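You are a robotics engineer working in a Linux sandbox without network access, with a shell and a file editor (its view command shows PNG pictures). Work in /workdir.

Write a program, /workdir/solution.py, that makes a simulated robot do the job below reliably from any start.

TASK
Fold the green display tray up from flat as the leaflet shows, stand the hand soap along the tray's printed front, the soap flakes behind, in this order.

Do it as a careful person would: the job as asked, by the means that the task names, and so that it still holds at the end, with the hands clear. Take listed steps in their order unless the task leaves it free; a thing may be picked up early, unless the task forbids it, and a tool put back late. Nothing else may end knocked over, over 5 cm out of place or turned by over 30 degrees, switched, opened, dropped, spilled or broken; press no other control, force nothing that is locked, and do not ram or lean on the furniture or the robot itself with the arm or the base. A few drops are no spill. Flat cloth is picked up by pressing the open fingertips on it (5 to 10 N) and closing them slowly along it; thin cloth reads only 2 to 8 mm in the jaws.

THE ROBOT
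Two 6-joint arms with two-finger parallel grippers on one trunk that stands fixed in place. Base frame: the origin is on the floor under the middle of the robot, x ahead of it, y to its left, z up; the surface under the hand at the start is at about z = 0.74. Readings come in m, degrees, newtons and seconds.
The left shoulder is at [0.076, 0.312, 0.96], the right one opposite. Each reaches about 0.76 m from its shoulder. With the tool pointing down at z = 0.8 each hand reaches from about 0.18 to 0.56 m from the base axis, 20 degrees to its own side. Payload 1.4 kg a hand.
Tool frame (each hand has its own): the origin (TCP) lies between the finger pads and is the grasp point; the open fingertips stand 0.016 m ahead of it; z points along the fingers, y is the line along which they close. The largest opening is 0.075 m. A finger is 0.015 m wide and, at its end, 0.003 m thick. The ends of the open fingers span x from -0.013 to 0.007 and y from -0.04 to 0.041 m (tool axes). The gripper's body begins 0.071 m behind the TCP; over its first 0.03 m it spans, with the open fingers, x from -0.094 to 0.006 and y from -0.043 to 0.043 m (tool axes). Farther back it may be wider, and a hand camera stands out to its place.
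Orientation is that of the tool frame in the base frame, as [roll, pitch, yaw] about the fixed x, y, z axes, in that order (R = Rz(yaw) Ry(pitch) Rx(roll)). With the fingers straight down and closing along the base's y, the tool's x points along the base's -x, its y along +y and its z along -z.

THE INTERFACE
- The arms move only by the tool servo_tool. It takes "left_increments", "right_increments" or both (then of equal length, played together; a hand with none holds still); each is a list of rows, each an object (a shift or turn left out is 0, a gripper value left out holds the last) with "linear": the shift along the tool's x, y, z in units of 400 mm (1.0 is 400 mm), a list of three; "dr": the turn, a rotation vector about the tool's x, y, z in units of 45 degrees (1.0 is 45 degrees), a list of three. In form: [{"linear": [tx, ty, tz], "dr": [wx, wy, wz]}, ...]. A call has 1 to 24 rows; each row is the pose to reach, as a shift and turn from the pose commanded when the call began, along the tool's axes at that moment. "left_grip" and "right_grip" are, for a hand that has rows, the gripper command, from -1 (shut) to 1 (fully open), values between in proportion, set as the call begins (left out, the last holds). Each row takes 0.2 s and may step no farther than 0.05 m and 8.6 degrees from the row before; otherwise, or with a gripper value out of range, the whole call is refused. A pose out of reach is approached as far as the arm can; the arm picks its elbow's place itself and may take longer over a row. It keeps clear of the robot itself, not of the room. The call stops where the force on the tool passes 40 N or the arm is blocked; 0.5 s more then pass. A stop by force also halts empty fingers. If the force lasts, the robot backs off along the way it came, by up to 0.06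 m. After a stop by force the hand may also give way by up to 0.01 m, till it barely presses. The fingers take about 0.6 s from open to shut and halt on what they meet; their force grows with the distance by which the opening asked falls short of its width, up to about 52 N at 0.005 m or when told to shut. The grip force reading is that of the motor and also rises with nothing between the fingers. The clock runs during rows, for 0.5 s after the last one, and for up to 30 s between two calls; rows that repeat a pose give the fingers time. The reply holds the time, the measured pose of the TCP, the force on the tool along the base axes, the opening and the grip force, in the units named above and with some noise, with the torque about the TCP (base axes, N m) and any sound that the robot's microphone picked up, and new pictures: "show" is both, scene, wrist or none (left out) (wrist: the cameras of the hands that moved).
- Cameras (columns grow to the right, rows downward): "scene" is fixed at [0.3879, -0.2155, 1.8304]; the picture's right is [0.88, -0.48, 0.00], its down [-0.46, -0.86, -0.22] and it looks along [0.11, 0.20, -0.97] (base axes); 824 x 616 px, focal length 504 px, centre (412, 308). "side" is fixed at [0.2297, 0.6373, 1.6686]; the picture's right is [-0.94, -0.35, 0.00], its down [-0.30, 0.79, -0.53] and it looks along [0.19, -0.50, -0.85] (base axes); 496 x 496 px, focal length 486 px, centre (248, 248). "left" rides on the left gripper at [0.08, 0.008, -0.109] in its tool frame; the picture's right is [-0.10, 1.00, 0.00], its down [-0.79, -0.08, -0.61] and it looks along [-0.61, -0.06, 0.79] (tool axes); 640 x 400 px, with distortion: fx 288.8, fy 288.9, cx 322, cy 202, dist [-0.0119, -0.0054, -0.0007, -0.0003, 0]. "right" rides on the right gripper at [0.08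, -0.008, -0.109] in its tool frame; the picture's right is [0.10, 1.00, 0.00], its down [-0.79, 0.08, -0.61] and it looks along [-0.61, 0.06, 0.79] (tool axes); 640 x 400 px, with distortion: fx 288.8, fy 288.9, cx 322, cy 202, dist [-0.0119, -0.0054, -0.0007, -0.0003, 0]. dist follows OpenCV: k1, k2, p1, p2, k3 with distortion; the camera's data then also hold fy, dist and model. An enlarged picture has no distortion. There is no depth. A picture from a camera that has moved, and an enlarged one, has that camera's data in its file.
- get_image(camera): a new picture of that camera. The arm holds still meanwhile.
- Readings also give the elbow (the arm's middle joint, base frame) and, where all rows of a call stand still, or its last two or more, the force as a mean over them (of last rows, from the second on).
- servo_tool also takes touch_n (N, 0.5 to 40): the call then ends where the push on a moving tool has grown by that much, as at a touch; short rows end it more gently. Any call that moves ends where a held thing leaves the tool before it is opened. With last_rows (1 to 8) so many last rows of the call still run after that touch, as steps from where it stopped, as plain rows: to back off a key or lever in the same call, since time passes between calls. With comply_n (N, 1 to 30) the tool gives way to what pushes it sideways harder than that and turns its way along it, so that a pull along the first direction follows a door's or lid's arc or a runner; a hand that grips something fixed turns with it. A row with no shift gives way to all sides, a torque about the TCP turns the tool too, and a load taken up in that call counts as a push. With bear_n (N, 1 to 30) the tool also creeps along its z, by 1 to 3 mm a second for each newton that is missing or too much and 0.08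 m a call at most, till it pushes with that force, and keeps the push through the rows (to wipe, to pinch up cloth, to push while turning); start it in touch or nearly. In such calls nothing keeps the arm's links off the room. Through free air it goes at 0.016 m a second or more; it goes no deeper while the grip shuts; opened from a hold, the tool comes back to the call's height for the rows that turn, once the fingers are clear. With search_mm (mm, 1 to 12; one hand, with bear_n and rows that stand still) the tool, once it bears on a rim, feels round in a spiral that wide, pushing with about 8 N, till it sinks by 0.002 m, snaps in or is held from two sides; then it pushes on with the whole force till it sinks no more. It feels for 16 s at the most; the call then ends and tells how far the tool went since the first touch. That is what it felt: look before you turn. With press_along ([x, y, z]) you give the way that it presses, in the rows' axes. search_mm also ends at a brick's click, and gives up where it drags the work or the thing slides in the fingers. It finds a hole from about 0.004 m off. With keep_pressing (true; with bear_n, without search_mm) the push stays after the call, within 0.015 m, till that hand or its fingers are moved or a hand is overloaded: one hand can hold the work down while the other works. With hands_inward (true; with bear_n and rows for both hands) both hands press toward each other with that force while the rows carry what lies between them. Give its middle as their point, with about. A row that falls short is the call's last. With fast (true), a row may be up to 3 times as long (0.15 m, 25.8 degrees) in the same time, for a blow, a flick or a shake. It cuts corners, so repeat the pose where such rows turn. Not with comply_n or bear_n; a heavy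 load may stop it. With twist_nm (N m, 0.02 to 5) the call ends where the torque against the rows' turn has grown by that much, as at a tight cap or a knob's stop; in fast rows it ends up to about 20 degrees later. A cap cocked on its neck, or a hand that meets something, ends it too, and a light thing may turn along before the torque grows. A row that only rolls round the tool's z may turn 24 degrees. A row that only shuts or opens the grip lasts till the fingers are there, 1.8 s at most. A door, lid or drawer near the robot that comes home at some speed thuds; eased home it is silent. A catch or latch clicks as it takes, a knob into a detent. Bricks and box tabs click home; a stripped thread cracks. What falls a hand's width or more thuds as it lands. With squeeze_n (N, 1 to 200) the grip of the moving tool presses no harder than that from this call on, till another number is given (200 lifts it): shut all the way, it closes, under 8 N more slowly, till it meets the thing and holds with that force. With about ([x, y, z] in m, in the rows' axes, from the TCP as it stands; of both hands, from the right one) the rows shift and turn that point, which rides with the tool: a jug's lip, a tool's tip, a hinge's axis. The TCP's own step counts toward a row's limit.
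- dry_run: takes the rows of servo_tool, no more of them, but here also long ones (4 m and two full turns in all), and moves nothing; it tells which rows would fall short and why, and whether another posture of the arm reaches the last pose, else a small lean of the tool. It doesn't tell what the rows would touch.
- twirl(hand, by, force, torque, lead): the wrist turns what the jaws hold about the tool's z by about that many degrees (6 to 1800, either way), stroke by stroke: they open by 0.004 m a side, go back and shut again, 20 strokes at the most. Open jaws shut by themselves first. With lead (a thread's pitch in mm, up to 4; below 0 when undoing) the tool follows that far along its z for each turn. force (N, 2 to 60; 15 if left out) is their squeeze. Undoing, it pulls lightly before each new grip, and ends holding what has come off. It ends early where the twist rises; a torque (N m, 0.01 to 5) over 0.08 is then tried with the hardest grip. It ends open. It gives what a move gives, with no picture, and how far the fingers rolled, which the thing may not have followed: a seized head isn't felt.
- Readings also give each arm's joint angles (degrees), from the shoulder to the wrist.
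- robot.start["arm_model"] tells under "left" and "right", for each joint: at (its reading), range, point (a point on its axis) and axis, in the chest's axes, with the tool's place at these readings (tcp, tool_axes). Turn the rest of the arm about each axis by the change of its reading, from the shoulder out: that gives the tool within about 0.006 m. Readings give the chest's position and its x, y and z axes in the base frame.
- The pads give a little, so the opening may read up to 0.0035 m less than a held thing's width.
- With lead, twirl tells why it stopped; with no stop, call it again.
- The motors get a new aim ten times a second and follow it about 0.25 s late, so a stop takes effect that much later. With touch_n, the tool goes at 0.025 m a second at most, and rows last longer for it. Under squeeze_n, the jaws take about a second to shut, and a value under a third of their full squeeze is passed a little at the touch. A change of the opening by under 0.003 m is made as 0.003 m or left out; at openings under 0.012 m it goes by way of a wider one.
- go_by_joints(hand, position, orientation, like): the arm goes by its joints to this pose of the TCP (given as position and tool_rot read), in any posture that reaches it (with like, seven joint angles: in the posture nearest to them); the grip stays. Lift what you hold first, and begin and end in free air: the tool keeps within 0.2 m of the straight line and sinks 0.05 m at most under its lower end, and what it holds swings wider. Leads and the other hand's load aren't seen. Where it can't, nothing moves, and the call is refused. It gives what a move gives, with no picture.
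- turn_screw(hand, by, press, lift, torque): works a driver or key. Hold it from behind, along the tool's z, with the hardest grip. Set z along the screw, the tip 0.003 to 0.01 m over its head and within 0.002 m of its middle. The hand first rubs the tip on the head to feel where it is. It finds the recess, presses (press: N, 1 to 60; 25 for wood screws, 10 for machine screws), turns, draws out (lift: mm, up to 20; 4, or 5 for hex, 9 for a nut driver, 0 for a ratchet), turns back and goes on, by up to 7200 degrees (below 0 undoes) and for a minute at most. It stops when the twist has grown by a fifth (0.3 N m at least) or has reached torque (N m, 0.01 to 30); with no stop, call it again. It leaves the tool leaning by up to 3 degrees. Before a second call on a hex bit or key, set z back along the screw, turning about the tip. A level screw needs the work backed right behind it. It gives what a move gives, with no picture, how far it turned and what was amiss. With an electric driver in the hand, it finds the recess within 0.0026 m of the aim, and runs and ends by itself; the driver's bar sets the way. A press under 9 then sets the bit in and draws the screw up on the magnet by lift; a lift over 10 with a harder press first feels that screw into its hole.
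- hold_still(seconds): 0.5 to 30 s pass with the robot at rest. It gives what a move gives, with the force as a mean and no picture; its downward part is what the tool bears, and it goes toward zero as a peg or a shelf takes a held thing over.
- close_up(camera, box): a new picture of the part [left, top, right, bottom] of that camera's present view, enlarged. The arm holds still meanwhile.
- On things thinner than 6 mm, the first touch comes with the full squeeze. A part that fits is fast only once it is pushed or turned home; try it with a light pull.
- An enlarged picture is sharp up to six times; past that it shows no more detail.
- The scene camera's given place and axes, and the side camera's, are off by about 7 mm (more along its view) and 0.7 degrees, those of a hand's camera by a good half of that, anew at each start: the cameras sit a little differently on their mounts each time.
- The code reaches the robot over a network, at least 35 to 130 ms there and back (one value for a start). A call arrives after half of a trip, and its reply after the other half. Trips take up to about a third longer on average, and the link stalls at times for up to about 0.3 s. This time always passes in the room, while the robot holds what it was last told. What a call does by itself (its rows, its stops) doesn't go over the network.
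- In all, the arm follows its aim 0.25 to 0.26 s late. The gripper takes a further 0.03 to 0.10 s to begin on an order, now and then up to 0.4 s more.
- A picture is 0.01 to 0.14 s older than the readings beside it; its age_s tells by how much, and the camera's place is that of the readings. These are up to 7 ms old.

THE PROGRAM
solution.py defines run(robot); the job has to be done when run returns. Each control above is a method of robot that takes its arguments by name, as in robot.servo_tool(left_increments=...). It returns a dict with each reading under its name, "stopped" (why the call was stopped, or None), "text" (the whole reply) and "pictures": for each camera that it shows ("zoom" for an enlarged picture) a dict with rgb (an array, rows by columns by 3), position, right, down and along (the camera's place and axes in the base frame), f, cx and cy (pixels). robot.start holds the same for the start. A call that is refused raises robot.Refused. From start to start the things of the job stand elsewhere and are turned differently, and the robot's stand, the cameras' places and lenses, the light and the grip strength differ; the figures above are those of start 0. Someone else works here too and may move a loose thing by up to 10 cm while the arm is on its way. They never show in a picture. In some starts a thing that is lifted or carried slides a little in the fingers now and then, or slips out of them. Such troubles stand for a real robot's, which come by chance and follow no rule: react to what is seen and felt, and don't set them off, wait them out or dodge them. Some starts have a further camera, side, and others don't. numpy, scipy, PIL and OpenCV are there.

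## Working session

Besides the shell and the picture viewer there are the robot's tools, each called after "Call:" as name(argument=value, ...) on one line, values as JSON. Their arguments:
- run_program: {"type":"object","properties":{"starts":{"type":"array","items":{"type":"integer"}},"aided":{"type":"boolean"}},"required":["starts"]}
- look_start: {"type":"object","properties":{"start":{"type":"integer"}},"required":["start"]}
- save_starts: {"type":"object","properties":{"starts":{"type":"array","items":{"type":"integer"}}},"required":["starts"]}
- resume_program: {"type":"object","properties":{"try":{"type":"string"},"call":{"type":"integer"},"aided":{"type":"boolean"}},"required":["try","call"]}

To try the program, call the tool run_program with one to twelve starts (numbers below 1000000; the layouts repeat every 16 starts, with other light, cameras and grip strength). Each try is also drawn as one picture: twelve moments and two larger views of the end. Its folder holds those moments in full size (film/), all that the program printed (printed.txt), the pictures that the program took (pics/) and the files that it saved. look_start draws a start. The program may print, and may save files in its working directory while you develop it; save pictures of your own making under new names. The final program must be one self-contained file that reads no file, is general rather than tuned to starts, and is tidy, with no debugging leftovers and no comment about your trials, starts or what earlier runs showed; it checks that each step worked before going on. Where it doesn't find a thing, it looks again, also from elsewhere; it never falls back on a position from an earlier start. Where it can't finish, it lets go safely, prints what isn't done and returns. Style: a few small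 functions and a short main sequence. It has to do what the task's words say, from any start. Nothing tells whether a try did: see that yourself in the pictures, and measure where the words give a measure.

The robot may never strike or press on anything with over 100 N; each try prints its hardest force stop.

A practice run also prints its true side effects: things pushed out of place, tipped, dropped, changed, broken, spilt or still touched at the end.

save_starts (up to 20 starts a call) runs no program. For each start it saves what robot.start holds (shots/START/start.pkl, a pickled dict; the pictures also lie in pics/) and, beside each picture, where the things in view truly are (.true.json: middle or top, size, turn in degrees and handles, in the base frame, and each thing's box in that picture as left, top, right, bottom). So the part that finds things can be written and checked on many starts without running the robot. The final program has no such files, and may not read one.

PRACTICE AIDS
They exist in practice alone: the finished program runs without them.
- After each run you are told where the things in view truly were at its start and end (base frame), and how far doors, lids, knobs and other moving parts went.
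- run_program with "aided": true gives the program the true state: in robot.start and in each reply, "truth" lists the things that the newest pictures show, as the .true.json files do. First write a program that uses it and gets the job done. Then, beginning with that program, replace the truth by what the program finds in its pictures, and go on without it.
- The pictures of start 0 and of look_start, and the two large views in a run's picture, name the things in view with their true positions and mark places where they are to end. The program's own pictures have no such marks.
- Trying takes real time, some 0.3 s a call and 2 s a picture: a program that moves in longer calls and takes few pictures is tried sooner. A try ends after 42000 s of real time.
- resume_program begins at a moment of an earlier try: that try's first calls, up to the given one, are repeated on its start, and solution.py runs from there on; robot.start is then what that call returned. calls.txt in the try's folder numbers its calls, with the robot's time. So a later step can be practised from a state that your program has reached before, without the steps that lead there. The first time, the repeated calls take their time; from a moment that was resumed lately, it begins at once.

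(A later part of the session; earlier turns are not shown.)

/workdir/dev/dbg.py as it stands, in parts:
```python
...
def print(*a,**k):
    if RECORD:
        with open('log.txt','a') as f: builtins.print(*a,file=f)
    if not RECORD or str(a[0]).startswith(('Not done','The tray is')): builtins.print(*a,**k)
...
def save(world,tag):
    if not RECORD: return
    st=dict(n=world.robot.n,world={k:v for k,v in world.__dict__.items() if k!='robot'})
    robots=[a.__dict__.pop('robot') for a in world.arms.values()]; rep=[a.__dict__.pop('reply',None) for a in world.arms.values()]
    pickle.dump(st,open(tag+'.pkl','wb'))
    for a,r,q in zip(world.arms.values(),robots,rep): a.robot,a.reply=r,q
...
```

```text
truly, parts that move: green display tray right inner wall turns from 90 (shut) to 0 (open) degrees: 0 at the start, 0 to 109.8 on the way, 85.6 at the end; green display tray right wall top turns from 90 (shut) to 0 (open) degrees: 0 at the start, -0.4 to 95.1 on the way, 93.6 at the end; green display tray right outer wall turns from 90 (shut) to 0 (open) degrees: 0 at the start, -0.1 to 89.9 on the way, 89.5 at the end; green display tray right front ear turns from 90 (shut) to 0 (open) degrees: 0 at the start, -5.5 to 165.9 on the way, 89.5 at the end; green display tray right back ear turns from 90 (shut) to 0 (open) degrees: 0 at the start, -4.7 to 168.8 on the way, 89.5 at the end; green display tray front wall turns from 90 (shut) to 0 (open) degrees: 0 at the start, 0 to 138.6 on the way, 89.4 at the end; green display tray back wall turns from 90 (shut) to 0 (open) degrees: 0 at the start, 0 to 138.1 on the way, 89.4 at the end; green display tray left inner wall turns from 90 (shut) to 0 (open) degrees: 0 at the start, 0 to 95.3 on the way, 84.3 at the end
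Trouble: stopped in row 22 (left hand): the force on the tool passed its limit at 40 N (the readings are from after the stop); the commanded pose is now the measured one
Trouble: a box caught on the way into the tray
The tray is folded and filled.

start 203: the program ran to its end; ended at 1731 s after 772 calls; force stops 0; side effects: none; picture: runs/110_start203/film.png
truly, at the start (base frame, m): green display tray middle [0.447, -0.097, 0.741], turned 72.0 degrees; hand soap box middle [0.422, 0.413, 0.78], turned -158.0 degrees; hand soap box middle [0.537, 0.287, 0.78], turned 42.0 degrees; hand soap box middle [0.636, 0.243, 0.78], turned 170.0 degrees; soap flakes box middle [0.344, -0.389, 0.802], turned -139.0 degrees; soap flakes box middle [0.486, -0.369, 0.802], turned 128.0 degrees; green display tray left back ear middle [0.324, -0.196, 0.741], turned to 0.0 degrees (shut 90.0, open 0.0); green display tray left outer wall middle [0.406, -0.225, 0.741], turned to 0.0 degrees (shut 90.0, open 0.0); green display tray left wall top middle [0.397, -0.254, 0.741], turned to 0.0 degrees (shut 90.0, open 0.0); green display tray left inner wall middle [0.388, -0.282, 0.741], turned to 0.0 degrees (shut 90.0, open 0.0); green display tray back wall middle [0.363, -0.07, 0.741], turned to 0.0 degrees (shut 90.0, open 0.0); green display tray left front ear middle [0.489, -0.249, 0.741], turned to 0.0 degrees (shut 90.0, open 0.0); green display tray front wall middle [0.531, -0.123, 0.741], turned to 0.0 degrees (shut 90.0, open 0.0); green display tray right back ear middle [0.404, 0.056, 0.741], turned to 0.0 degrees (shut 90.0, open 0.0); green display tray right outer wall middle [0.488, 0.032, 0.741], turned to 0.0 degrees (shut 90.0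, open 0.0); green display tray right wall top middle [0.497, 0.061, 0.741], turned to 0.0 degrees (shut 90.0, open 0.0)
truly, at the end (base frame, m): green display tray middle [0.38, -0.006, 0.741], turned 90.0 degrees; hand soap box middle [0.413, -0.074, 0.783], turned 90.0 degrees; hand soap box middle [0.414, -0.012, 0.783], turned -90.0 degrees; hand soap box middle [0.414, 0.059, 0.783], turned 90.0 degrees; soap flakes box middle [0.355, -0.054, 0.805], turned -90.0 degrees; soap flakes box middle [0.356, 0.044, 0.805], turned -90.0 degrees; green display tray left wall top middle [0.379, -0.111, 0.794], turned to 93.6 degrees (shut 90.0, open 0.0); green display tray right wall top middle [0.381, 0.1, 0.794], turned to 93.5 degrees (shut 90.0, open 0.0); green display tray left outer wall middle [0.379, -0.114, 0.768], turned to 89.5 degrees (shut 90.0, open 0.0); green display tray left back ear middle [0.345, -0.111, 0.767], turned to 89.5 degrees (shut 90.0, open 0.0); green display tray left inner wall middle [0.379, -0.107, 0.768], turned to 85.6 degrees (shut 90.0, open 0.0); green display tray right back ear middle [0.346, 0.1, 0.767], turned to 89.5 degrees (shut 90.0, open 0.0); green display tray right outer wall middle [0.381, 0.103, 0.768], turned to 89.5 degrees (shut 90.0, open 0.0); green display tray left front ear middle [0.414, -0.111, 0.767], turned to 89.5 degrees (shut 90.0, open 0.0); green display tray right inner wall middle [0.381, 0.096, 0.768], turned to 85.7 degrees (shut 90.0, open 0.0); green display tray right front ear middle [0.415, 0.099, 0.767], turned to 89.5 degrees (shut 90.0, open 0.0)
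truly, parts that move: green display tray left back ear turns from 90 (shut) to 0 (open) degrees: 0 at the start, -3.3 to 172 on the way, 89.5 at the end; green display tray left outer wall turns from 90 (shut) to 0 (open) degrees: 0 at the start, -0.1 to 89.8 on the way, 89.5 at the end; green display tray left wall top turns from 90 (shut) to 0 (open) degrees: 0 at the start, -0.4 to 95.1 on the way, 93.6 at the end; green display tray left inner wall turns from 90 (shut) to 0 (open) degrees: 0 at the start, 0 to 104.3 on the way, 85.6 at the end; green display tray back wall turns from 90 (shut) to 0 (open) degrees: 0 at the start, 0 to 137.1 on the way, 90.1 at the end; green display tray left front ear turns from 90 (shut) to 0 (open) degrees: 0 at the start, -7.8 to 172 on the way, 89.5 at the end; green display tray front wall turns from 90 (shut) to 0 (open) degrees: 0 at the start, 0 to 140.2 on the way, 89.4 at the end; green display tray right back ear turns from 90 (shut) to 0 (open) degrees: 0 at the start, -3.3 to 172 on the way, 89.5 at the end
The tray is folded and filled.

start 204: the program ran to its end; ended at 2176 s after 972 calls; force stops 2, the hardest at 40 N; side effects: none; picture: runs/110_start204/film.png
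truly, at the start (base frame, m): green display tray middle [0.451, -0.103, 0.741], turned 107.0 degrees; hand soap box middle [0.424, 0.277, 0.78], turned -45.0 degrees; hand soap box middle [0.553, 0.211, 0.78], turned 27.0 degrees; hand soap box middle [0.559, 0.118, 0.78], turned -78.0 degrees; soap flakes box middle [0.478, -0.506, 0.802], turned -36.0 degrees; soap flakes box middle [0.543, -0.374, 0.802], turned -57.0 degrees; green display tray left back ear middle [0.407, -0.255, 0.741], turned to 0.0 degrees (shut 90.0, open 0.0); green display tray right inner wall middle [0.394, 0.083, 0.741], turned to 0.0 degrees (shut 90.0, open 0.0); green display tray left inner wall middle [0.508, -0.289, 0.741], turned to 0.0 degrees (shut 90.0, open 0.0)
truly, at the end (base frame, m): green display tray middle [0.378, -0.002, 0.741], turned 91.0 degrees; hand soap box middle [0.412, -0.007, 0.783], turned -89.0 degrees; hand soap box middle [0.413, -0.07, 0.783], turned -89.0 degrees; hand soap box middle [0.41, 0.064, 0.783], turned -89.0 degrees; soap flakes box middle [0.356, 0.05, 0.805], turned 91.0 degrees; soap flakes box middle [0.355, -0.053, 0.805], turned 91.0 degrees; green display tray left wall top middle [0.38, -0.107, 0.794], turned to 89.1 degrees (shut 90.0, open 0.0); green display tray right wall top middle [0.377, 0.103, 0.794], turned to 93.6 degrees (shut 90.0, open 0.0); green display tray left back ear middle [0.346, -0.108, 0.767], turned to 89.5 degrees (shut 90.0, open 0.0); green display tray left outer wall middle [0.38, -0.111, 0.768], turned to 89.5 degrees (shut 90.0, open 0.0); green display tray left inner wall middle [0.38, -0.104, 0.768], turned to 90.1 degrees (shut 90.0, open 0.0); green display tray right outer wall middle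 [0.376, 0.106, 0.768], turned to 89.5 degrees (shut 90.0, open 0.0); green display tray right back ear middle [0.342, 0.102, 0.767], turned to 89.5 degrees (shut 90.0, open 0.0); green display tray right inner wall middle [0.377, 0.099, 0.768], turned to 85.7 degrees (shut 90.0, open 0.0); green display tray left front ear middle [0.415, -0.107, 0.767], turned to 89.5 degrees (shut 90.0, open 0.0); green display tray right front ear middle [0.411, 0.104, 0.767], turned to 89.5 degrees (shut 90.0, open 0.0)
truly, parts that move: green display tray left back ear turns from 90 (shut) to 0 (open) degrees: 0 at the start, -4.4 to 172 on the way, 89.5 at the end; green display tray right inner wall turns from 90 (shut) to 0 (open) degrees: 0 at the start, 0 to 107.2 on the way, 85.7 at the end; green display tray left inner wall turns from 90 (shut) to 0 (open) degrees: 0 at the start, 0 to 136 on the way, 90.1 at the end; green display tray right wall top turns from 90 (shut) to 0 (open) degrees: 0 at the start, -0.3 to 95.1 on the way, 93.6 at the end; green display tray right front ear turns from 90 (shut) to 0 (open) degrees: 0 at the start, -6.7 to 172 on the way, 89.5 at the end; green display tray right outer wall turns from 90 (shut) to 0 (open) degrees: 0 at the start, -0.1 to 89.9 on the way, 89.5 at the end; green display tray left wall top turns from 90 (shut) to 0 (open) degrees: 0 at the start, -2.6 to 90.5 on the way, 89.1 at the end; green display tray left outer wall turns from 90 (shut) to 0 (open) degrees: 0 at the start, -0.1 to 90.5 on the way, 89.5 at the end
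Trouble: stopped in row 9 (right hand): the held thing left the tool; the commanded pose is now the measured one
Trouble: stopped in row 12 (left hand): the force on the tool passed its limit at 40 N (the readings are from after the stop); the commanded pose is now the measured one
Trouble: stopped in row 12 (left hand): the force on the tool passed its limit at 40 N (the readings are from after the stop); the commanded pose is now the measured one
The tray is folded and filled.

start 205: the program ran to its end; ended at 1967 s after 861 calls; force stops 0; side effects: none; picture: runs/110_start205/film.png
truly, at the start (base frame, m): green display tray middle [0.462, 0.059, 0.741], turned -24.0 degrees; hand soap box middle [0.632, 0.325, 0.78], turned 54.0 degrees; hand soap box middle [0.399, 0.346, 0.78], turned -80.0 degrees; hand soap box middle [0.516, 0.289, 0.78], turned -154.0 degrees; soap flakes box middle [0.387, -0.252, 0.802], turned 140.0 degrees; soap flakes box middle [0.71, -0.388, 0.802], turned 78.0 degrees; green display tray front wall middle [0.426, -0.022, 0.741], turned to 0.0 degrees (shut 90.0, open 0.0); green display tray left front ear middle [0.306, 0.034, 0.741], turned to 0.0 degrees (shut 90.0, open 0.0); green display tray left outer wall middle [0.339, 0.114, 0.741], turned to 0.0 degrees (shut 90.0, open 0.0); green display tray left wall top middle [0.311, 0.126, 0.741], turned to -0.0 degrees (shut 90.0, open 0.0); green display tray right front ear middle [0.547, -0.075, 0.741], turned to 0.0 degrees (shut 90.0, open 0.0); green display tray left inner wall middle [0.285, 0.138, 0.741], turned to -0.0 degrees (shut 90.0, open 0.0); green display tray right outer wall middle [0.585, 0.003, 0.741], turned to 0.0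 degrees (shut 90.0, open 0.0); green display tray left back ear middle [0.377, 0.192, 0.741], turned to 0.0 degrees (shut 90.0, open 0.0); green display tray back wall middle [0.498, 0.139, 0.741], turned to 0.0 degrees (shut 90.0, open 0.0); green display tray right wall top middle [0.612, -0.009, 0.741], turned to 0.0 degrees (shut 90.0, open 0.0)
truly, at the end (base frame, m): green display tray middle [0.388, 0.003, 0.741], turned -90.0 degrees; hand soap box middle [0.355, -0.064, 0.783], turned -89.0 degrees; hand soap box middle [0.355, -0.001, 0.783], turned 90.0 degrees; hand soap box middle [0.354, 0.067, 0.783], turned 90.0 degrees; soap flakes box middle [0.419, 0.052, 0.805], turned -90.0 degrees; soap flakes box middle [0.415, -0.048, 0.805], turned 90.0 degrees; green display tray left wall top middle [0.388, 0.108, 0.794], turned to 93.4 degrees (shut 90.0, open 0.0); green display tray right wall top middle [0.388, -0.102, 0.794], turned to 93.6 degrees (shut 90.0, open 0.0); green display tray left front ear middle [0.353, 0.108, 0.767], turned to 89.5 degrees (shut 90.0, open 0.0); green display tray left outer wall middle [0.388, 0.112, 0.768], turned to 89.5 degrees (shut 90.0, open 0.0); green display tray left inner wall middle [0.388, 0.105, 0.768], turned to 85.8 degrees (shut 90.0, open 0.0); green display tray right front ear middle [0.354, -0.102, 0.767], turned to 89.5 degrees (shut 90.0, open 0.0); green display tray right outer wall middle [0.388, -0.105, 0.768], turned to 89.5 degrees (shut 90.0, open 0.0); green display tray right inner wall middle [0.388, -0.098, 0.768], turned to 85.6 degrees (shut 90.0, open 0.0); green display tray left back ear middle [0.422, 0.108, 0.767], turned to 89.5 degrees (shut 90.0, open 0.0); green display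 tray right back ear middle [0.423, -0.102, 0.767], turned to 89.5 degrees (shut 90.0, open 0.0)
truly, parts that move: green display tray front wall turns from 90 (shut) to 0 (open) degrees: 0 at the start, 0 to 137.5 on the way, 90.1 at the end; green display tray left front ear turns from 90 (shut) to 0 (open) degrees: 0 at the start, -3.9 to 172 on the way, 89.5 at the end; green display tray left outer wall turns from 90 (shut) to 0 (open) degrees: 0 at the start, -0.1 to 89.9 on the way, 89.5 at the end; green display tray left wall top turns from 90 (shut) to 0 (open) degrees: -0 at the start, -0.4 to 95.1 on the way, 93.4 at the end; green display tray right front ear turns from 90 (shut) to 0 (open) degrees: 0 at the start, -3.9 to 172 on the way, 89.5 at the end; green display tray left inner wall turns from 90 (shut) to 0 (open) degrees: -0 at the start, -0 to 106.9 on the way, 85.8 at the end; green display tray right outer wall turns from 90 (shut) to 0 (open) degrees: 0 at the start, -0.1 to 89.7 on the way, 89.5 at the end; green display tray left back ear turns from 90 (shut) to 0 (open) degrees: 0 at the start, -7.7 to 172 on the way, 89.5 at the end
The tray is folded and filled.

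start 206: the program ran to its end; ended at 2090 s after 936 calls; force stops 0; side effects: none; picture: runs/110_start206/film.png
truly, at the start (base frame, m): green display tray middle [0.359, 0.011, 0.741], turned -83.0 degrees; hand soap box middle [0.284, 0.316, 0.78], turned 111.0 degrees; hand soap box middle [0.41, 0.311, 0.78], turned 145.0 degrees; hand soap box middle [0.567, 0.06, 0.78], turned -123.0 degrees; soap flakes box middle [0.417, -0.349, 0.802], turned 19.0 degrees; soap flakes box middle [0.512, -0.206, 0.802], turned -102.0 degrees; green display tray right front ear middle [0.29, -0.131, 0.741], turned to 0.0 degrees (shut 90.0, open 0.0); green display tray right outer wall middle [0.376, -0.123, 0.741], turned to 0.0 degrees (shut 90.0, open 0.0); green display tray right wall top middle [0.38, -0.152, 0.741], turned to 0.0 degrees (shut 90.0, open 0.0); green display tray right inner wall middle [0.384, -0.181, 0.741], turned to 0.0 degrees (shut 90.0, open 0.0); green display tray front wall middle [0.271, 0.0, 0.741], turned to 0.0 degrees (shut 90.0, open 0.0); green display tray left front ear middle [0.256, 0.131, 0.741], turned to 0.0 degrees (shut 90.0, open 0.0); green display tray right back ear middle [0.462, -0.109, 0.741], turned to 0.0 degrees (shut 90.0, open 0.0); green display tray left outer wall middle [0.341, 0.145, 0.741], turned to 0.0 degrees (shut 90.0, open 0.0); green display tray left wall top middle [0.337, 0.175, 0.741], turned to 0.0 degrees (shut 90.0, open 0.0); green display tray left inner wall middle [0.334, 0.204, 0.741], turned to 0.0 degrees (shut 90.0, open 0.0)
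truly, at the end (base frame, m): green display tray middle [0.397, -0.007, 0.741], turned -90.0 degrees; hand soap box middle [0.364, 0.056, 0.783], turned -90.0 degrees; hand soap box middle [0.363, -0.012, 0.783], turned 90.0 degrees; hand soap box middle [0.363, -0.074, 0.783], turned 90.0 degrees; soap flakes box middle [0.428, 0.045, 0.805], turned 89.0 degrees; soap flakes box middle [0.428, -0.054, 0.805], turned -91.0 degrees; green display tray right wall top middle [0.396, -0.113, 0.795], turned to 88.5 degrees (shut 90.0, open 0.0); green display tray left wall top middle [0.397, 0.098, 0.795], turned to 88.6 degrees (shut 90.0, open 0.0); green display tray right outer wall middle [0.396, -0.116, 0.768], turned to 89.5 degrees (shut 90.0, open 0.0); green display tray right front ear middle [0.362, -0.112, 0.767], turned to 89.5 degrees (shut 90.0, open 0.0); green display tray right inner wall middle [0.396, -0.109, 0.769], turned to 90.7 degrees (shut 90.0, open 0.0); green display tray left outer wall middle [0.397, 0.101, 0.768], turned to 89.5 degrees (shut 90.0, open 0.0); green display tray left front ear middle [0.363, 0.098, 0.767], turned to 89.5 degrees (shut 90.0, open 0.0); green display tray right back ear middle [0.431, -0.113, 0.767], turned to 89.5 degrees (shut 90.0, open 0.0); green display tray left inner wall middle [0.397, 0.094, 0.769], turned to 90.7 degrees (shut 90.0, open 0.0); green display tray left back ear middle [0.432, 0.098, 0.767], turned to 89.5 degrees (shut 90.0, open 0.0)
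truly, parts that move: green display tray right front ear turns from 90 (shut) to 0 (open) degrees: 0 at the start, -3.9 to 172 on the way, 89.5 at the end; green display tray right outer wall turns from 90 (shut) to 0 (open) degrees: 0 at the start, -0.1 to 90.6 on the way, 89.5 at the end; green display tray right wall top turns from 90 (shut) to 0 (open) degrees: 0 at the start, -0.2 to 89.8 on the way, 88.5 at the end; green display tray right inner wall turns from 90 (shut) to 0 (open) degrees: 0 at the start, 0 to 136 on the way, 90.7 at the end; green display tray front wall turns from 90 (shut) to 0 (open) degrees: 0 at the start, 0 to 137.5 on the way, 90 at the end; green display tray left front ear turns from 90 (shut) to 0 (open) degrees: 0 at the start, -3.9 to 172 on the way, 89.5 at the end; green display tray right back ear turns from 90 (shut) to 0 (open) degrees: 0 at the start, -7.7 to 172 on the way, 89.5 at the end; green display tray left outer wall turns from 90 (shut) to 0 (open) degrees: 0 at the start, -0.1 to 90.4 on the way, 89.5 at the end
Trouble: a box caught on the way into the tray
The tray is folded and filled.

start 207: the program ran to its end; ended at 1990 s after 876 calls; force stops 0; side effects: none; picture: runs/110_start207/film.png
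truly, at the start (base frame, m): green display tray middle [0.507, 0.066, 0.741], turned -83.0 degrees; hand soap box middle [0.41, 0.359, 0.78], turned -51.0 degrees; hand soap box middle [0.72, 0.381, 0.78], turned 63.0 degrees; hand soap box middle [0.563, 0.344, 0.78], turned -78.0 degrees; soap flakes box middle [0.4, -0.234, 0.802], turned 6.0 degrees; soap flakes box middle [0.571, -0.243, 0.802], turned 60.0 degrees; green display tray right front ear middle [0.437, -0.075, 0.741], turned to 0.0 degrees (shut 90.0, open 0.0); green display tray front wall middle [0.42, 0.056, 0.741], turned to 0.0 degrees (shut 90.0, open 0.0); green display tray right outer wall middle [0.524, -0.068, 0.741], turned to 0.0 degrees (shut 90.0, open 0.0); green display tray right wall top middle [0.527, -0.097, 0.741], turned to 0.0 degrees (shut 90.0, open 0.0); green display tray left front ear middle [0.405, 0.187, 0.741], turned to 0.0 degrees (shut 90.0, open 0.0); green display tray right inner wall middle [0.531, -0.127, 0.741], turned to 0.0 degrees (shut 90.0, open 0.0); green display tray left outer wall middle [0.491, 0.2, 0.741], turned to 0.0 degrees (shut 90.0, open 0.0); green display tray left wall top middle [0.487, 0.23, 0.741], turned to 0.0 degrees (shut 90.0, open 0.0); green display tray left inner wall middle [0.484, 0.259, 0.741], turned to 0.0 degrees (shut 90.0, open 0.0); green display tray right back ear middle [0.61, -0.054, 0.741], turned to 0.0 degrees (shut 90.0, open 0.0)
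truly, at the end (base frame, m): green display tray middle [0.388, -0.015, 0.741], turned -90.0 degrees; hand soap box middle [0.357, -0.014, 0.783], turned 90.0 degrees; hand soap box middle [0.356, -0.076, 0.783], turned -90.0 degrees; hand soap box middle [0.358, 0.048, 0.783], turned 89.0 degrees; soap flakes box middle [0.416, 0.03, 0.805], turned 88.0 degrees; soap flakes box middle [0.411, -0.067, 0.805], turned 90.0 degrees; green display tray left wall top middle [0.388, 0.09, 0.794], turned to 89.4 degrees (shut 90.0, open 0.0); green display tray right wall top middle [0.388, -0.12, 0.795], turned to 88.8 degrees (shut 90.0, open 0.0); green display tray left outer wall middle [0.388, 0.093, 0.768], turned to 89.5 degrees (shut 90.0, open 0.0); green display tray left front ear middle [0.354, 0.09, 0.767], turned to 89.5 degrees (shut 90.0, open 0.0); green display tray left inner wall middle [0.388, 0.086, 0.768], turned to 89.9 degrees (shut 90.0, open 0.0); green display tray right front ear middle [0.354, -0.12, 0.767], turned to 89.5 degrees (shut 90.0, open 0.0); green display tray right outer wall middle [0.388, -0.124, 0.768], turned to 89.5 degrees (shut 90.0, open 0.0); green display tray right inner wall middle [0.388, -0.117, 0.769], turned to 90.4 degrees (shut 90.0, open 0.0); green display tray left back ear middle [0.423, 0.09, 0.767], turned to 89.5 degrees (shut 90.0, open 0.0); green display tray right back ear middle [0.423, -0.12, 0.767], turned to 89.5 degrees (shut 90.0, open 0.0)
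truly, parts that move: green display tray right front ear turns from 90 (shut) to 0 (open) degrees: 0 at the start, -4.7 to 167.8 on the way, 89.5 at the end; green display tray front wall turns from 90 (shut) to 0 (open) degrees: 0 at the start, 0 to 138.1 on the way, 90.2 at the end; green display tray right outer wall turns from 90 (shut) to 0 (open) degrees: 0 at the start, -0.3 to 90.5 on the way, 89.5 at the end; green display tray right wall top turns from 90 (shut) to 0 (open) degrees: 0 at the start, -0.4 to 90.2 on the way, 88.8 at the end; green display tray left front ear turns from 90 (shut) to 0 (open) degrees: 0 at the start, -4.7 to 168.9 on the way, 89.5 at the end; green display tray right inner wall turns from 90 (shut) to 0 (open) degrees: 0 at the start, -0.1 to 135.4 on the way, 90.4 at the end; green display tray left outer wall turns from 90 (shut) to 0 (open) degrees: 0 at the start, -0.1 to 90.1 on the way, 89.5 at the end; green display tray left wall top turns from 90 (shut) to 0 (open) degrees: 0 at the start, -0.3 to 89.9 on the way, 89.4 at the end
Trouble: stopped in row 7 (right hand): the held thing left the tool; the commanded pose is now the measured one
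The tray is folded and filled.

start 208: the program ran to its end; ended at 2073 s after 932 calls; force stops 0; side effects: none; picture: runs/110_start208/film.png
truly, at the start (base frame, m): green display tray middle [0.485, 0.008, 0.741], turned -120.0 degrees; hand soap box middle [0.682, 0.291, 0.78], turned 11.0 degrees; hand soap box middle [0.484, 0.297, 0.78], turned -78.0 degrees; hand soap box middle [0.462, 0.452, 0.78], turned 28.0 degrees; soap flakes box middle [0.411, -0.279, 0.802], turned 106.0 degrees; soap flakes box middle [0.634, -0.305, 0.802], turned 153.0 degrees; green display tray right front ear middle [0.344, -0.063, 0.741], turned to 0.0 degrees (shut 90.0, open 0.0); green display tray right wall top middle [0.404, -0.135, 0.741], turned to 0.0 degrees (shut 90.0, open 0.0); green display tray right inner wall middle [0.389, -0.16, 0.741], turned to 0.0 degrees (shut 90.0, open 0.0); green display tray right outer wall middle [0.418, -0.109, 0.741], turned to 0.0 degrees (shut 90.0, open 0.0); green display tray front wall middle [0.409, 0.052, 0.741], turned to 0.0 degrees (shut 90.0, open 0.0); green display tray right back ear middle [0.495, -0.149, 0.741], turned to 0.0 degrees (shut 90.0, open 0.0); green display tray back wall middle [0.562, -0.035, 0.741], turned to 0.0 degrees (shut 90.0, open 0.0); green display tray left front ear middle [0.476, 0.166, 0.741], turned to 0.0 degrees (shut 90.0, open 0.0); green display tray left outer wall middle [0.552, 0.126, 0.741], turned to 0.0 degrees (shut 90.0, open 0.0); green display tray left wall top middle [0.567, 0.152, 0.741], turned to 0.0 degrees (shut 90.0, open 0.0)
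truly, at the end (base frame, m): green display tray middle [0.426, -0.006, 0.741], turned -92.0 degrees; hand soap box middle [0.391, -0.073, 0.783], turned -92.0 degrees; hand soap box middle [0.393, -0.01, 0.783], turned 88.0 degrees; hand soap box middle [0.395, 0.061, 0.783], turned -92.0 degrees; soap flakes box middle [0.453, -0.057, 0.805], turned 88.0 degrees; soap flakes box middle [0.457, 0.043, 0.805], turned -93.0 degrees; green display tray right wall top middle [0.423, -0.111, 0.794], turned to 90.4 degrees (shut 90.0, open 0.0); green display tray left wall top middle [0.429, 0.099, 0.794], turned to 93.5 degrees (shut 90.0, open 0.0); green display tray right outer wall middle [0.423, -0.115, 0.768], turned to 89.5 degrees (shut 90.0, open 0.0); green display tray right front ear middle [0.389, -0.11, 0.767], turned to 89.5 degrees (shut 90.0, open 0.0); green display tray right inner wall middle [0.423, -0.107, 0.768], turned to 88.8 degrees (shut 90.0, open 0.0); green display tray right back ear middle [0.458, -0.112, 0.767], turned to 89.5 degrees (shut 90.0, open 0.0); green display tray left front ear middle [0.395, 0.1, 0.767], turned to 89.5 degrees (shut 90.0, open 0.0); green display tray left outer wall middle [0.43, 0.102, 0.768], turned to 89.5 degrees (shut 90.0, open 0.0); green display tray left inner wall middle [0.429, 0.095, 0.768], turned to 85.7 degrees (shut 90.0, open 0.0); green display tray left back ear middle [0.464, 0.098, 0.767], turned to 89.5 degrees (shut 90.0, open 0.0)
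truly, parts that move: green display tray right front ear turns from 90 (shut) to 0 (open) degrees: 0 at the start, -4.6 to 172 on the way, 89.5 at the end; green display tray right wall top turns from 90 (shut) to 0 (open) degrees: 0 at the start, -1.2 to 91.7 on the way, 90.4 at the end; green display tray right inner wall turns from 90 (shut) to 0 (open) degrees: 0 at the start, 0 to 134.4 on the way, 88.8 at the end; green display tray right outer wall turns from 90 (shut) to 0 (open) degrees: 0 at the start, -0.1 to 90.5 on the way, 89.5 at the end; green display tray front wall turns from 90 (shut) to 0 (open) degrees: 0 at the start, 0 to 138 on the way, 90 at the end; green display tray right back ear turns from 90 (shut) to 0 (open) degrees: 0 at the start, -9.2 to 172 on the way, 89.5 at the end; green display tray back wall turns from 90 (shut) to 0 (open) degrees: 0 at the start, 0 to 140.8 on the way, 89.4 at the end; green display tray left front ear turns from 90 (shut) to 0 (open) degrees: 0 at the start, -4.6 to 172 on the way, 89.5 at the end
Trouble: the soap is not where it was
Trouble: stopped in row 11 (left hand): the held thing left the tool; the commanded pose is now the measured one
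The tray is folded and filled.

start 209: the program ran to its end; ended at 2118 s after 906 calls; force stops 1, the hardest at 40 N; side effects: none; picture: runs/110_start209/film.png
truly, at the start (base frame, m): green display tray middle [0.293, 0.048, 0.741], turned -138.0 degrees; hand soap box middle [0.245, 0.416, 0.78], turned -104.0 degrees; hand soap box middle [0.329, 0.279, 0.78], turned -4.0 degrees; hand soap box middle [0.534, 0.371, 0.78], turned 176.0 degrees; soap flakes box middle [0.224, -0.219, 0.802], turned -6.0 degrees; soap flakes box middle [0.421, -0.243, 0.802], turned -35.0 degrees; green display tray right back ear middle [0.254, -0.105, 0.741], turned to 0.0 degrees (shut 90.0, open 0.0); green display tray back wall middle [0.353, -0.017, 0.741], turned to 0.0 degrees (shut 90.0, open 0.0); green display tray right outer wall middle [0.193, -0.043, 0.741], turned to 0.0 degrees (shut 90.0, open 0.0); green display tray right wall top middle [0.171, -0.063, 0.741], turned to 0.0 degrees (shut 90.0, open 0.0); green display tray right inner wall middle [0.15, -0.083, 0.741], turned to 0.0 degrees (shut 90.0, open 0.0); green display tray left front ear middle [0.332, 0.201, 0.741], turned to 0.0 degrees (shut 90.0, open 0.0); green display tray front wall middle [0.234, 0.113, 0.741], turned to 0.0 degrees (shut 90.0, open 0.0); green display tray left outer wall middle [0.393, 0.139, 0.741], turned to 0.0 degrees (shut 90.0, open 0.0); green display tray left wall top middle [0.415, 0.159, 0.741], turned to 0.0 degrees (shut 90.0, open 0.0); green display tray left back ear middle [0.449, 0.073, 0.741], turned to 0.0 degrees (shut 90.0, open 0.0)
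truly, at the end (base frame, m): green display tray middle [0.377, -0.002, 0.741], turned -91.0 degrees; hand soap box middle [0.344, -0.005, 0.783], turned 89.0 degrees; hand soap box middle [0.344, -0.068, 0.783], turned -90.0 degrees; hand soap box middle [0.345, 0.061, 0.783], turned 89.0 degrees; soap flakes box middle [0.403, -0.05, 0.805], turned 89.0 degrees; soap flakes box middle [0.405, 0.048, 0.805], turned 88.0 degrees; green display tray left wall top middle [0.378, 0.103, 0.794], turned to 93.5 degrees (shut 90.0, open 0.0); green display tray right wall top middle [0.376, -0.107, 0.795], turned to 88.2 degrees (shut 90.0, open 0.0); green display tray left outer wall middle [0.378, 0.106, 0.768], turned to 89.5 degrees (shut 90.0, open 0.0); green display tray left front ear middle [0.344, 0.103, 0.766], turned to 89.5 degrees (shut 90.0, open 0.0); green display tray left inner wall middle [0.378, 0.099, 0.768], turned to 85.7 degrees (shut 90.0, open 0.0); green display tray right outer wall middle [0.376, -0.111, 0.768], turned to 89.5 degrees (shut 90.0, open 0.0); green display tray left back ear middle [0.412, 0.103, 0.767], turned to 89.5 degrees (shut 90.0, open 0.0); green display tray front wall middle [0.315, -0.002, 0.768], turned to 90.3 degrees (shut 90.0, open 0.0); green display tray back wall middle [0.438, -0.003, 0.768], turned to 89.4 degrees (shut 90.0, open 0.0); leaflet middle [0.691, -0.023, 0.873], turned -93.0 degrees
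truly, parts that move: green display tray right back ear turns from 90 (shut) to 0 (open) degrees: 0 at the start, -7.9 to 170.9 on the way, 89.5 at the end; green display tray back wall turns from 90 (shut) to 0 (open) degrees: 0 at the start, 0 to 140.2 on the way, 89.4 at the end; green display tray right outer wall turns from 90 (shut) to 0 (open) degrees: 0 at the start, -0.2 to 90 on the way, 89.5 at the end; green display tray right wall top turns from 90 (shut) to 0 (open) degrees: 0 at the start, -0.4 to 88.8 on the way, 88.2 at the end; green display tray right inner wall turns from 90 (shut) to 0 (open) degrees: 0 at the start, -0.2 to 110.9 on the way, 91 at the end; green display tray left front ear turns from 90 (shut) to 0 (open) degrees: 0 at the start, -5.2 to 164.3 on the way, 89.5 at the end; green display tray front wall turns from 90 (shut) to 0 (open) degrees: 0 at the start, 0 to 138.4 on the way, 90.3 at the end; green display tray left outer wall turns from 90 (shut) to 0 (open) degrees: 0 at the start, -0.1 to 90 on the way, 89.5 at the end
Trouble: stopped in row 8 (left hand): the held thing left the tool; the commanded pose is now the measured one
Trouble: stopped in row 2 (left hand): the held thing left the tool; the commanded pose is now the measured one
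Trouble: stopped in row 6 (right hand): the force on the tool passed its limit at 40 N (the readings are from after the stop); the commanded pose is now the measured one
Trouble: the right arm cannot reach that far
The tray is folded and filled.

start 210: the program ran to its end; ended at 1862 s after 804 calls; force stops 0; side effects: none; picture: runs/110_start210/film.png
truly, at the start (base frame, m): green display tray middle [0.398, -0.09, 0.741], turned -134.0 degrees; hand soap box middle [0.374, 0.274, 0.78], turned -84.0 degrees; hand soap box middle [0.575, 0.324, 0.78], turned 49.0 degrees; hand soap box middle [0.267, 0.352, 0.78], turned -133.0 degrees; soap flakes box middle [0.313, -0.49, 0.802], turned 79.0 degrees; soap flakes box middle [0.432, -0.392, 0.802], turned -40.0 degrees; green display tray front wall middle [0.335, -0.029, 0.741], turned to 0.0 degrees (shut 90.0, open 0.0); green display tray left front ear middle [0.428, 0.065, 0.741], turned to 0.0 degrees (shut 90.0, open 0.0); green display tray right front ear middle [0.244, -0.124, 0.741], turned to 0.0 degrees (shut 90.0, open 0.0); green display tray left outer wall middle [0.492, 0.007, 0.741], turned to 0.0 degrees (shut 90.0, open 0.0); green display tray left wall top middle [0.513, 0.029, 0.741], turned to 0.0 degrees (shut 90.0, open 0.0); green display tray right outer wall middle [0.304, -0.187, 0.741], turned to 0.0 degrees (shut 90.0, open 0.0); green display tray left inner wall middle [0.533, 0.05, 0.741], turned to 0.0 degrees (shut 90.0, open 0.0); green display tray right wall top middle [0.283, -0.208, 0.741], turned to 0.0 degrees (shut 90.0, open 0.0); green display tray back wall middle [0.462, -0.151, 0.741], turned to 0.0 degrees (shut 90.0, open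 0.0); green display tray right back ear middle [0.369, -0.245, 0.741], turned to 0.0 degrees (shut 90.0, open 0.0)
truly, at the end (base frame, m): green display tray middle [0.387, -0.012, 0.741], turned -90.0 degrees; hand soap box middle [0.354, -0.014, 0.783], turned 90.0 degrees; hand soap box middle [0.356, -0.079, 0.783], turned -91.0 degrees; hand soap box middle [0.354, 0.054, 0.783], turned 90.0 degrees; soap flakes box middle [0.415, -0.063, 0.805], turned 88.0 degrees; soap flakes box middle [0.415, 0.035, 0.805], turned 88.0 degrees; green display tray right wall top middle [0.387, -0.117, 0.794], turned to 93.7 degrees (shut 90.0, open 0.0); green display tray left wall top middle [0.388, 0.094, 0.794], turned to 93.5 degrees (shut 90.0, open 0.0); green display tray right front ear middle [0.352, -0.117, 0.767], turned to 89.5 degrees (shut 90.0, open 0.0); green display tray right outer wall middle [0.387, -0.12, 0.768], turned to 89.5 degrees (shut 90.0, open 0.0); green display tray right inner wall middle [0.387, -0.113, 0.768], turned to 85.5 degrees (shut 90.0, open 0.0); green display tray left front ear middle [0.354, 0.094, 0.767], turned to 89.5 degrees (shut 90.0, open 0.0); green display tray left outer wall middle [0.388, 0.097, 0.768], turned to 89.5 degrees (shut 90.0, open 0.0); green display tray right back ear middle [0.421, -0.117, 0.767], turned to 89.5 degrees (shut 90.0, open 0.0); green display tray left inner wall middle [0.388, 0.09, 0.768], turned to 85.7 degrees (shut 90.0, open 0.0); green display tray left back ear middle [0.423, 0.093, 0.767], turned to 89.5 degrees (shut 90.0, open 0.0)
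truly, parts that move: green display tray front wall turns from 90 (shut) to 0 (open) degrees: 0 at the start, 0 to 138.3 on the way, 89.9 at the end; green display tray left front ear turns from 90 (shut) to 0 (open) degrees: 0 at the start, -5.1 to 171.4 on the way, 89.5 at the end; green display tray right front ear turns from 90 (shut) to 0 (open) degrees: 0 at the start, -5.1 to 172 on the way, 89.5 at the end; green display tray left outer wall turns from 90 (shut) to 0 (open) degrees: 0 at the start, -0.1 to 90 on the way, 89.5 at the end; green display tray left wall top turns from 90 (shut) to 0 (open) degrees: 0 at the start, -0.4 to 95.1 on the way, 93.5 at the end; green display tray right outer wall turns from 90 (shut) to 0 (open) degrees: 0 at the start, -0.2 to 89.5 on the way, 89.5 at the end; green display tray left inner wall turns from 90 (shut) to 0 (open) degrees: 0 at the start, 0 to 108.6 on the way, 85.7 at the end; green display tray right wall top turns from 90 (shut) to 0 (open) degrees: 0 at the start, -0.3 to 98.1 on the way, 93.7 at the end
The tray is folded and filled.

start 211: the program ran to its end; ended at 1842 s after 805 calls; force stops 0; side effects: none; picture: runs/110_start211/film.png
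truly, at the start (base frame, m): green display tray middle [0.453, -0.136, 0.741], turned 52.0 degrees; hand soap box middle [0.331, 0.129, 0.78], turned -178.0 degrees; hand soap box middle [0.495, 0.319, 0.78], turned -72.0 degrees; hand soap box middle [0.412, 0.243, 0.78], turned -175.0 degrees; soap flakes box middle [0.554, -0.442, 0.802], turned -125.0 degrees; soap flakes box middle [0.334, -0.47, 0.802], turned 17.0 degrees; green display tray left inner wall middle [0.332, -0.288, 0.741], turned to 0.0 degrees (shut 90.0, open 0.0); green display tray left wall top middle [0.351, -0.265, 0.741], turned to 0.0 degrees (shut 90.0, open 0.0); green display tray left front ear middle [0.439, -0.293, 0.741], turned to 0.0 degrees (shut 90.0, open 0.0); green display tray left outer wall middle [0.369, -0.242, 0.741], turned to 0.0 degrees (shut 90.0, open 0.0); green display tray left back ear middle [0.303, -0.186, 0.741], turned to 0.0 degrees (shut 90.0, open 0.0)
truly, at the end (base frame, m): green display tray middle [0.392, -0.005, 0.741], turned 85.0 degrees; hand soap box middle [0.42, -0.076, 0.783], turned 85.0 degrees; hand soap box middle [0.431, 0.054, 0.783], turned 85.0 degrees; hand soap box middle [0.426, -0.014, 0.783], turned 85.0 degrees; soap flakes box middle [0.375, 0.043, 0.805], turned -94.0 degrees; soap flakes box middle [0.364, -0.053, 0.805], turned 87.0 degrees; green display tray right wall top middle [0.401, 0.1, 0.795], turned to 88.8 degrees (shut 90.0, open 0.0); green display tray left wall top middle [0.384, -0.11, 0.794], turned to 93.5 degrees (shut 90.0, open 0.0); green display tray right back ear middle [0.366, 0.102, 0.767], turned to 89.5 degrees (shut 90.0, open 0.0); green display tray right outer wall middle [0.401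, 0.103, 0.768], turned to 89.5 degrees (shut 90.0, open 0.0); green display tray right inner wall middle [0.4, 0.096, 0.769], turned to 90.5 degrees (shut 90.0, open 0.0); green display tray left outer wall middle [0.384, -0.113, 0.768], turned to 89.5 degrees (shut 90.0, open 0.0); green display tray left back ear middle [0.35, -0.107, 0.767], turned to 89.5 degrees (shut 90.0, open 0.0); green display tray left inner wall middle [0.384, -0.106, 0.768], turned to 85.7 degrees (shut 90.0, open 0.0); green display tray left front ear middle [0.418, -0.113, 0.767], turned to 89.5 degrees (shut 90.0, open 0.0); green display tray right front ear middle [0.435, 0.097, 0.767], turned to 89.5 degrees (shut 90.0, open 0.0)
truly, parts that move: green display tray left inner wall turns from 90 (shut) to 0 (open) degrees: 0 at the start, 0 to 107.3 on the way, 85.7 at the end; green display tray left wall top turns from 90 (shut) to 0 (open) degrees: 0 at the start, -0.2 to 95.5 on the way, 93.5 at the end; green display tray left front ear turns from 90 (shut) to 0 (open) degrees: 0 at the start, -7.6 to 172 on the way, 89.5 at the end; green display tray left outer wall turns from 90 (shut) to 0 (open) degrees: 0 at the start, -0.1 to 90 on the way, 89.5 at the end; green display tray left back ear turns from 90 (shut) to 0 (open) degrees: 0 at the start, -3.8 to 172 on the way, 89.5 at the end; green display tray right back ear turns from 90 (shut) to 0 (open) degrees: 0 at the start, -3.8 to 172 on the way, 89.5 at the end; green display tray front wall turns from 90 (shut) to 0 (open) degrees: 0 at the start, 0 to 140 on the way, 89.4 at the end; green display tray back wall turns from 90 (shut) to 0 (open) degrees: 0 at the start, 0 to 137.4 on the way, 89.9 at the end
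The tray is folded and filled.
```

View /workdir/runs/110_start209/film.png

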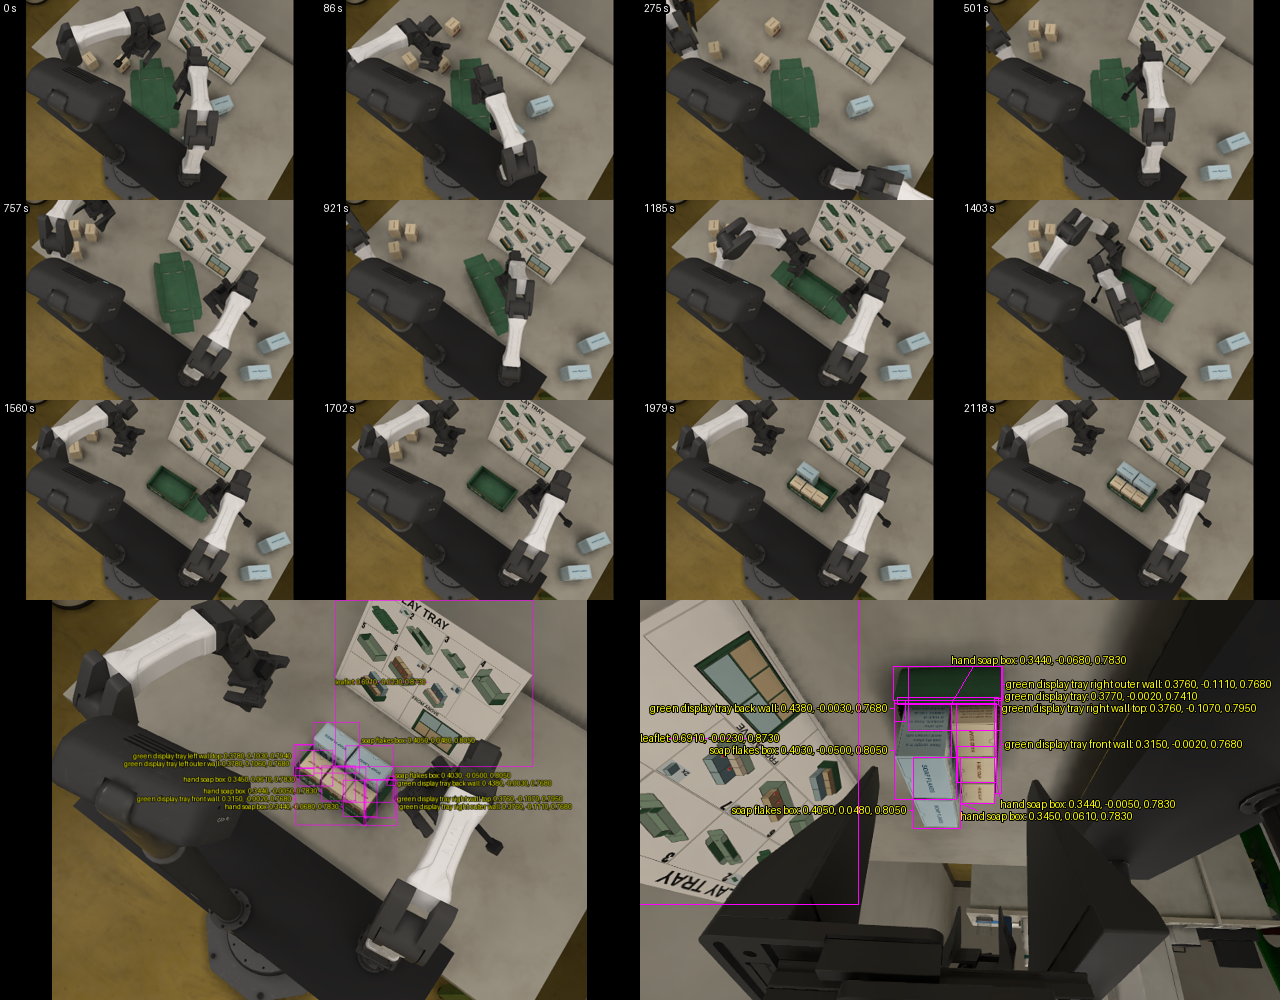

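```bash
cd /workdir; ls runs/110_start209 runs/110_start209/film; du -sh runs; md5sum solution.py; python3 -c "
from PIL import Image; import glob
for f in sorted(glob.glob('runs/110_start209/film/*'))[-4:]: print(f, Image.open(f).size if f.endswith('png') or f.endswith('jpg') else '')
print(Image.open('runs/110_start209/film.png').size)"
```

```text
runs/110_start209:
calls.txt
film
film.png
pics
printed.txt
solution.py

runs/110_start209/film:
00_0s.png
01_86s.png
02_275s.png
03_501s.png
04_757s.png
05_921s.png
06_1185s.png
07_1403s.png
08_1560s.png
09_1702s.png
10_1979s.png
11_2118s.png
1.2G	runs
b5b561789d2450934c4fd504be9ee0e2  solution.py
runs/110_start209/film/08_1560s.png (640, 400)
runs/110_start209/film/09_1702s.png (640, 400)
runs/110_start209/film/10_1979s.png (640, 400)
runs/110_start209/film/11_2118s.png (640, 400)
(1280, 1000)
```

```bash
cd /workdir && python3 - <<'EOF'
from PIL import Image, ImageDraw
import glob
W,H=420,330
M=Image.new('RGB',(W*4,H*3))
for i,s in enumerate(range(200,212)):
    im=Image.open(f'runs/110_start{s}/film.png').crop((640,600,1280,1000))
    last=sorted(glob.glob(f'runs/110_start{s}/pics/*left*.png'))[-1]
    a=Image.open(last).crop((130,0,510,300)).resize((W,H))
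    ImageDraw.Draw(a).text((4,4),str(s),fill='yellow')
    M.paste(a,(i%4*W,i//4*H))
M.save('v/ends110.png')
EOF
ls runs/110_start209/pics | tail -5
```

```text
953_left.png
954_right.json
954_right.png
955_scene.json
955_scene.png
```

View /workdir/v/ends110.png

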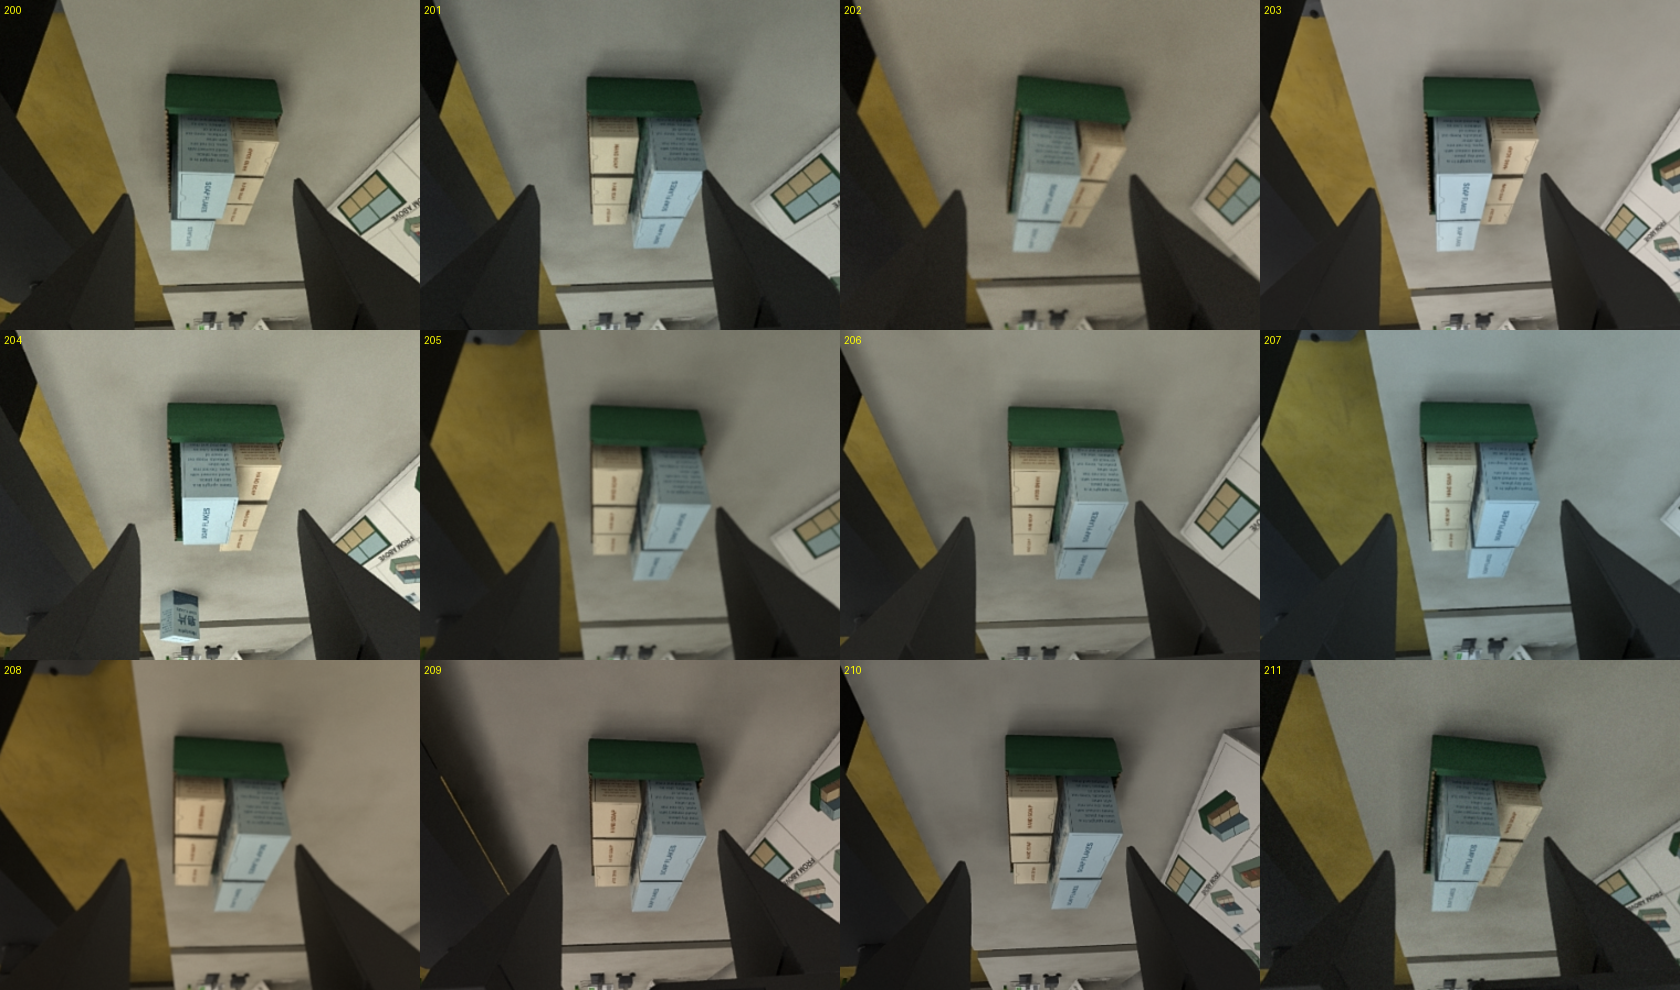

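```bash
cd /workdir && ls runs/110_start204/pics | grep 'left.png' | sort -n | tail -4; ls runs/110_start204/pics/*left*.png | sort | tail -1; for s in 202 204 206 207 208 209; do echo == $s; cat runs/110_start$s/printed.txt; grep -n -i "stopped\|thud" runs/110_start$s/calls.txt | cut -c1-220; done; head -3 runs/110_start204/calls.txt
```

```text
982_left.png
1001_left.png
1011_left.png
1021_left.png
runs/110_start204/pics/982_left.png
== 202
Trouble: stopped in row 22 (left hand): the force on the tool passed its limit at 40 N (the readings are from after the stop); the commanded pose is now the measured one
Trouble: a box caught on the way into the tray
The tray is folded and filled.
== 204
Trouble: stopped in row 9 (right hand): the held thing left the tool; the commanded pose is now the measured one
Trouble: stopped in row 12 (left hand): the force on the tool passed its limit at 40 N (the readings are from after the stop); the commanded pose is now the measured one
Trouble: stopped in row 12 (left hand): the force on the tool passed its limit at 40 N (the readings are from after the stop); the commanded pose is now the measured one
The tray is folded and filled.
== 206
Trouble: a box caught on the way into the tray
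The tray is folded and filled.
== 207
Trouble: stopped in row 7 (right hand): the held thing left the tool; the commanded pose is now the measured one
The tray is folded and filled.
== 208
Trouble: the soap is not where it was
Trouble: stopped in row 11 (left hand): the held thing left the tool; the commanded pose is now the measured one
The tray is folded and filled.
== 209
Trouble: stopped in row 8 (left hand): the held thing left the tool; the commanded pose is now the measured one
Trouble: stopped in row 2 (left hand): the held thing left the tool; the commanded pose is now the measured one
Trouble: stopped in row 6 (right hand): the force on the tool passed its limit at 40 N (the readings are from after the stop); the commanded pose is now the measured one
Trouble: the right arm cannot reach that far
The tray is folded and filled.
1 0.8 s go_by_joints
2 1.6 s go_by_joints
3 6.9 s servo_tool
```

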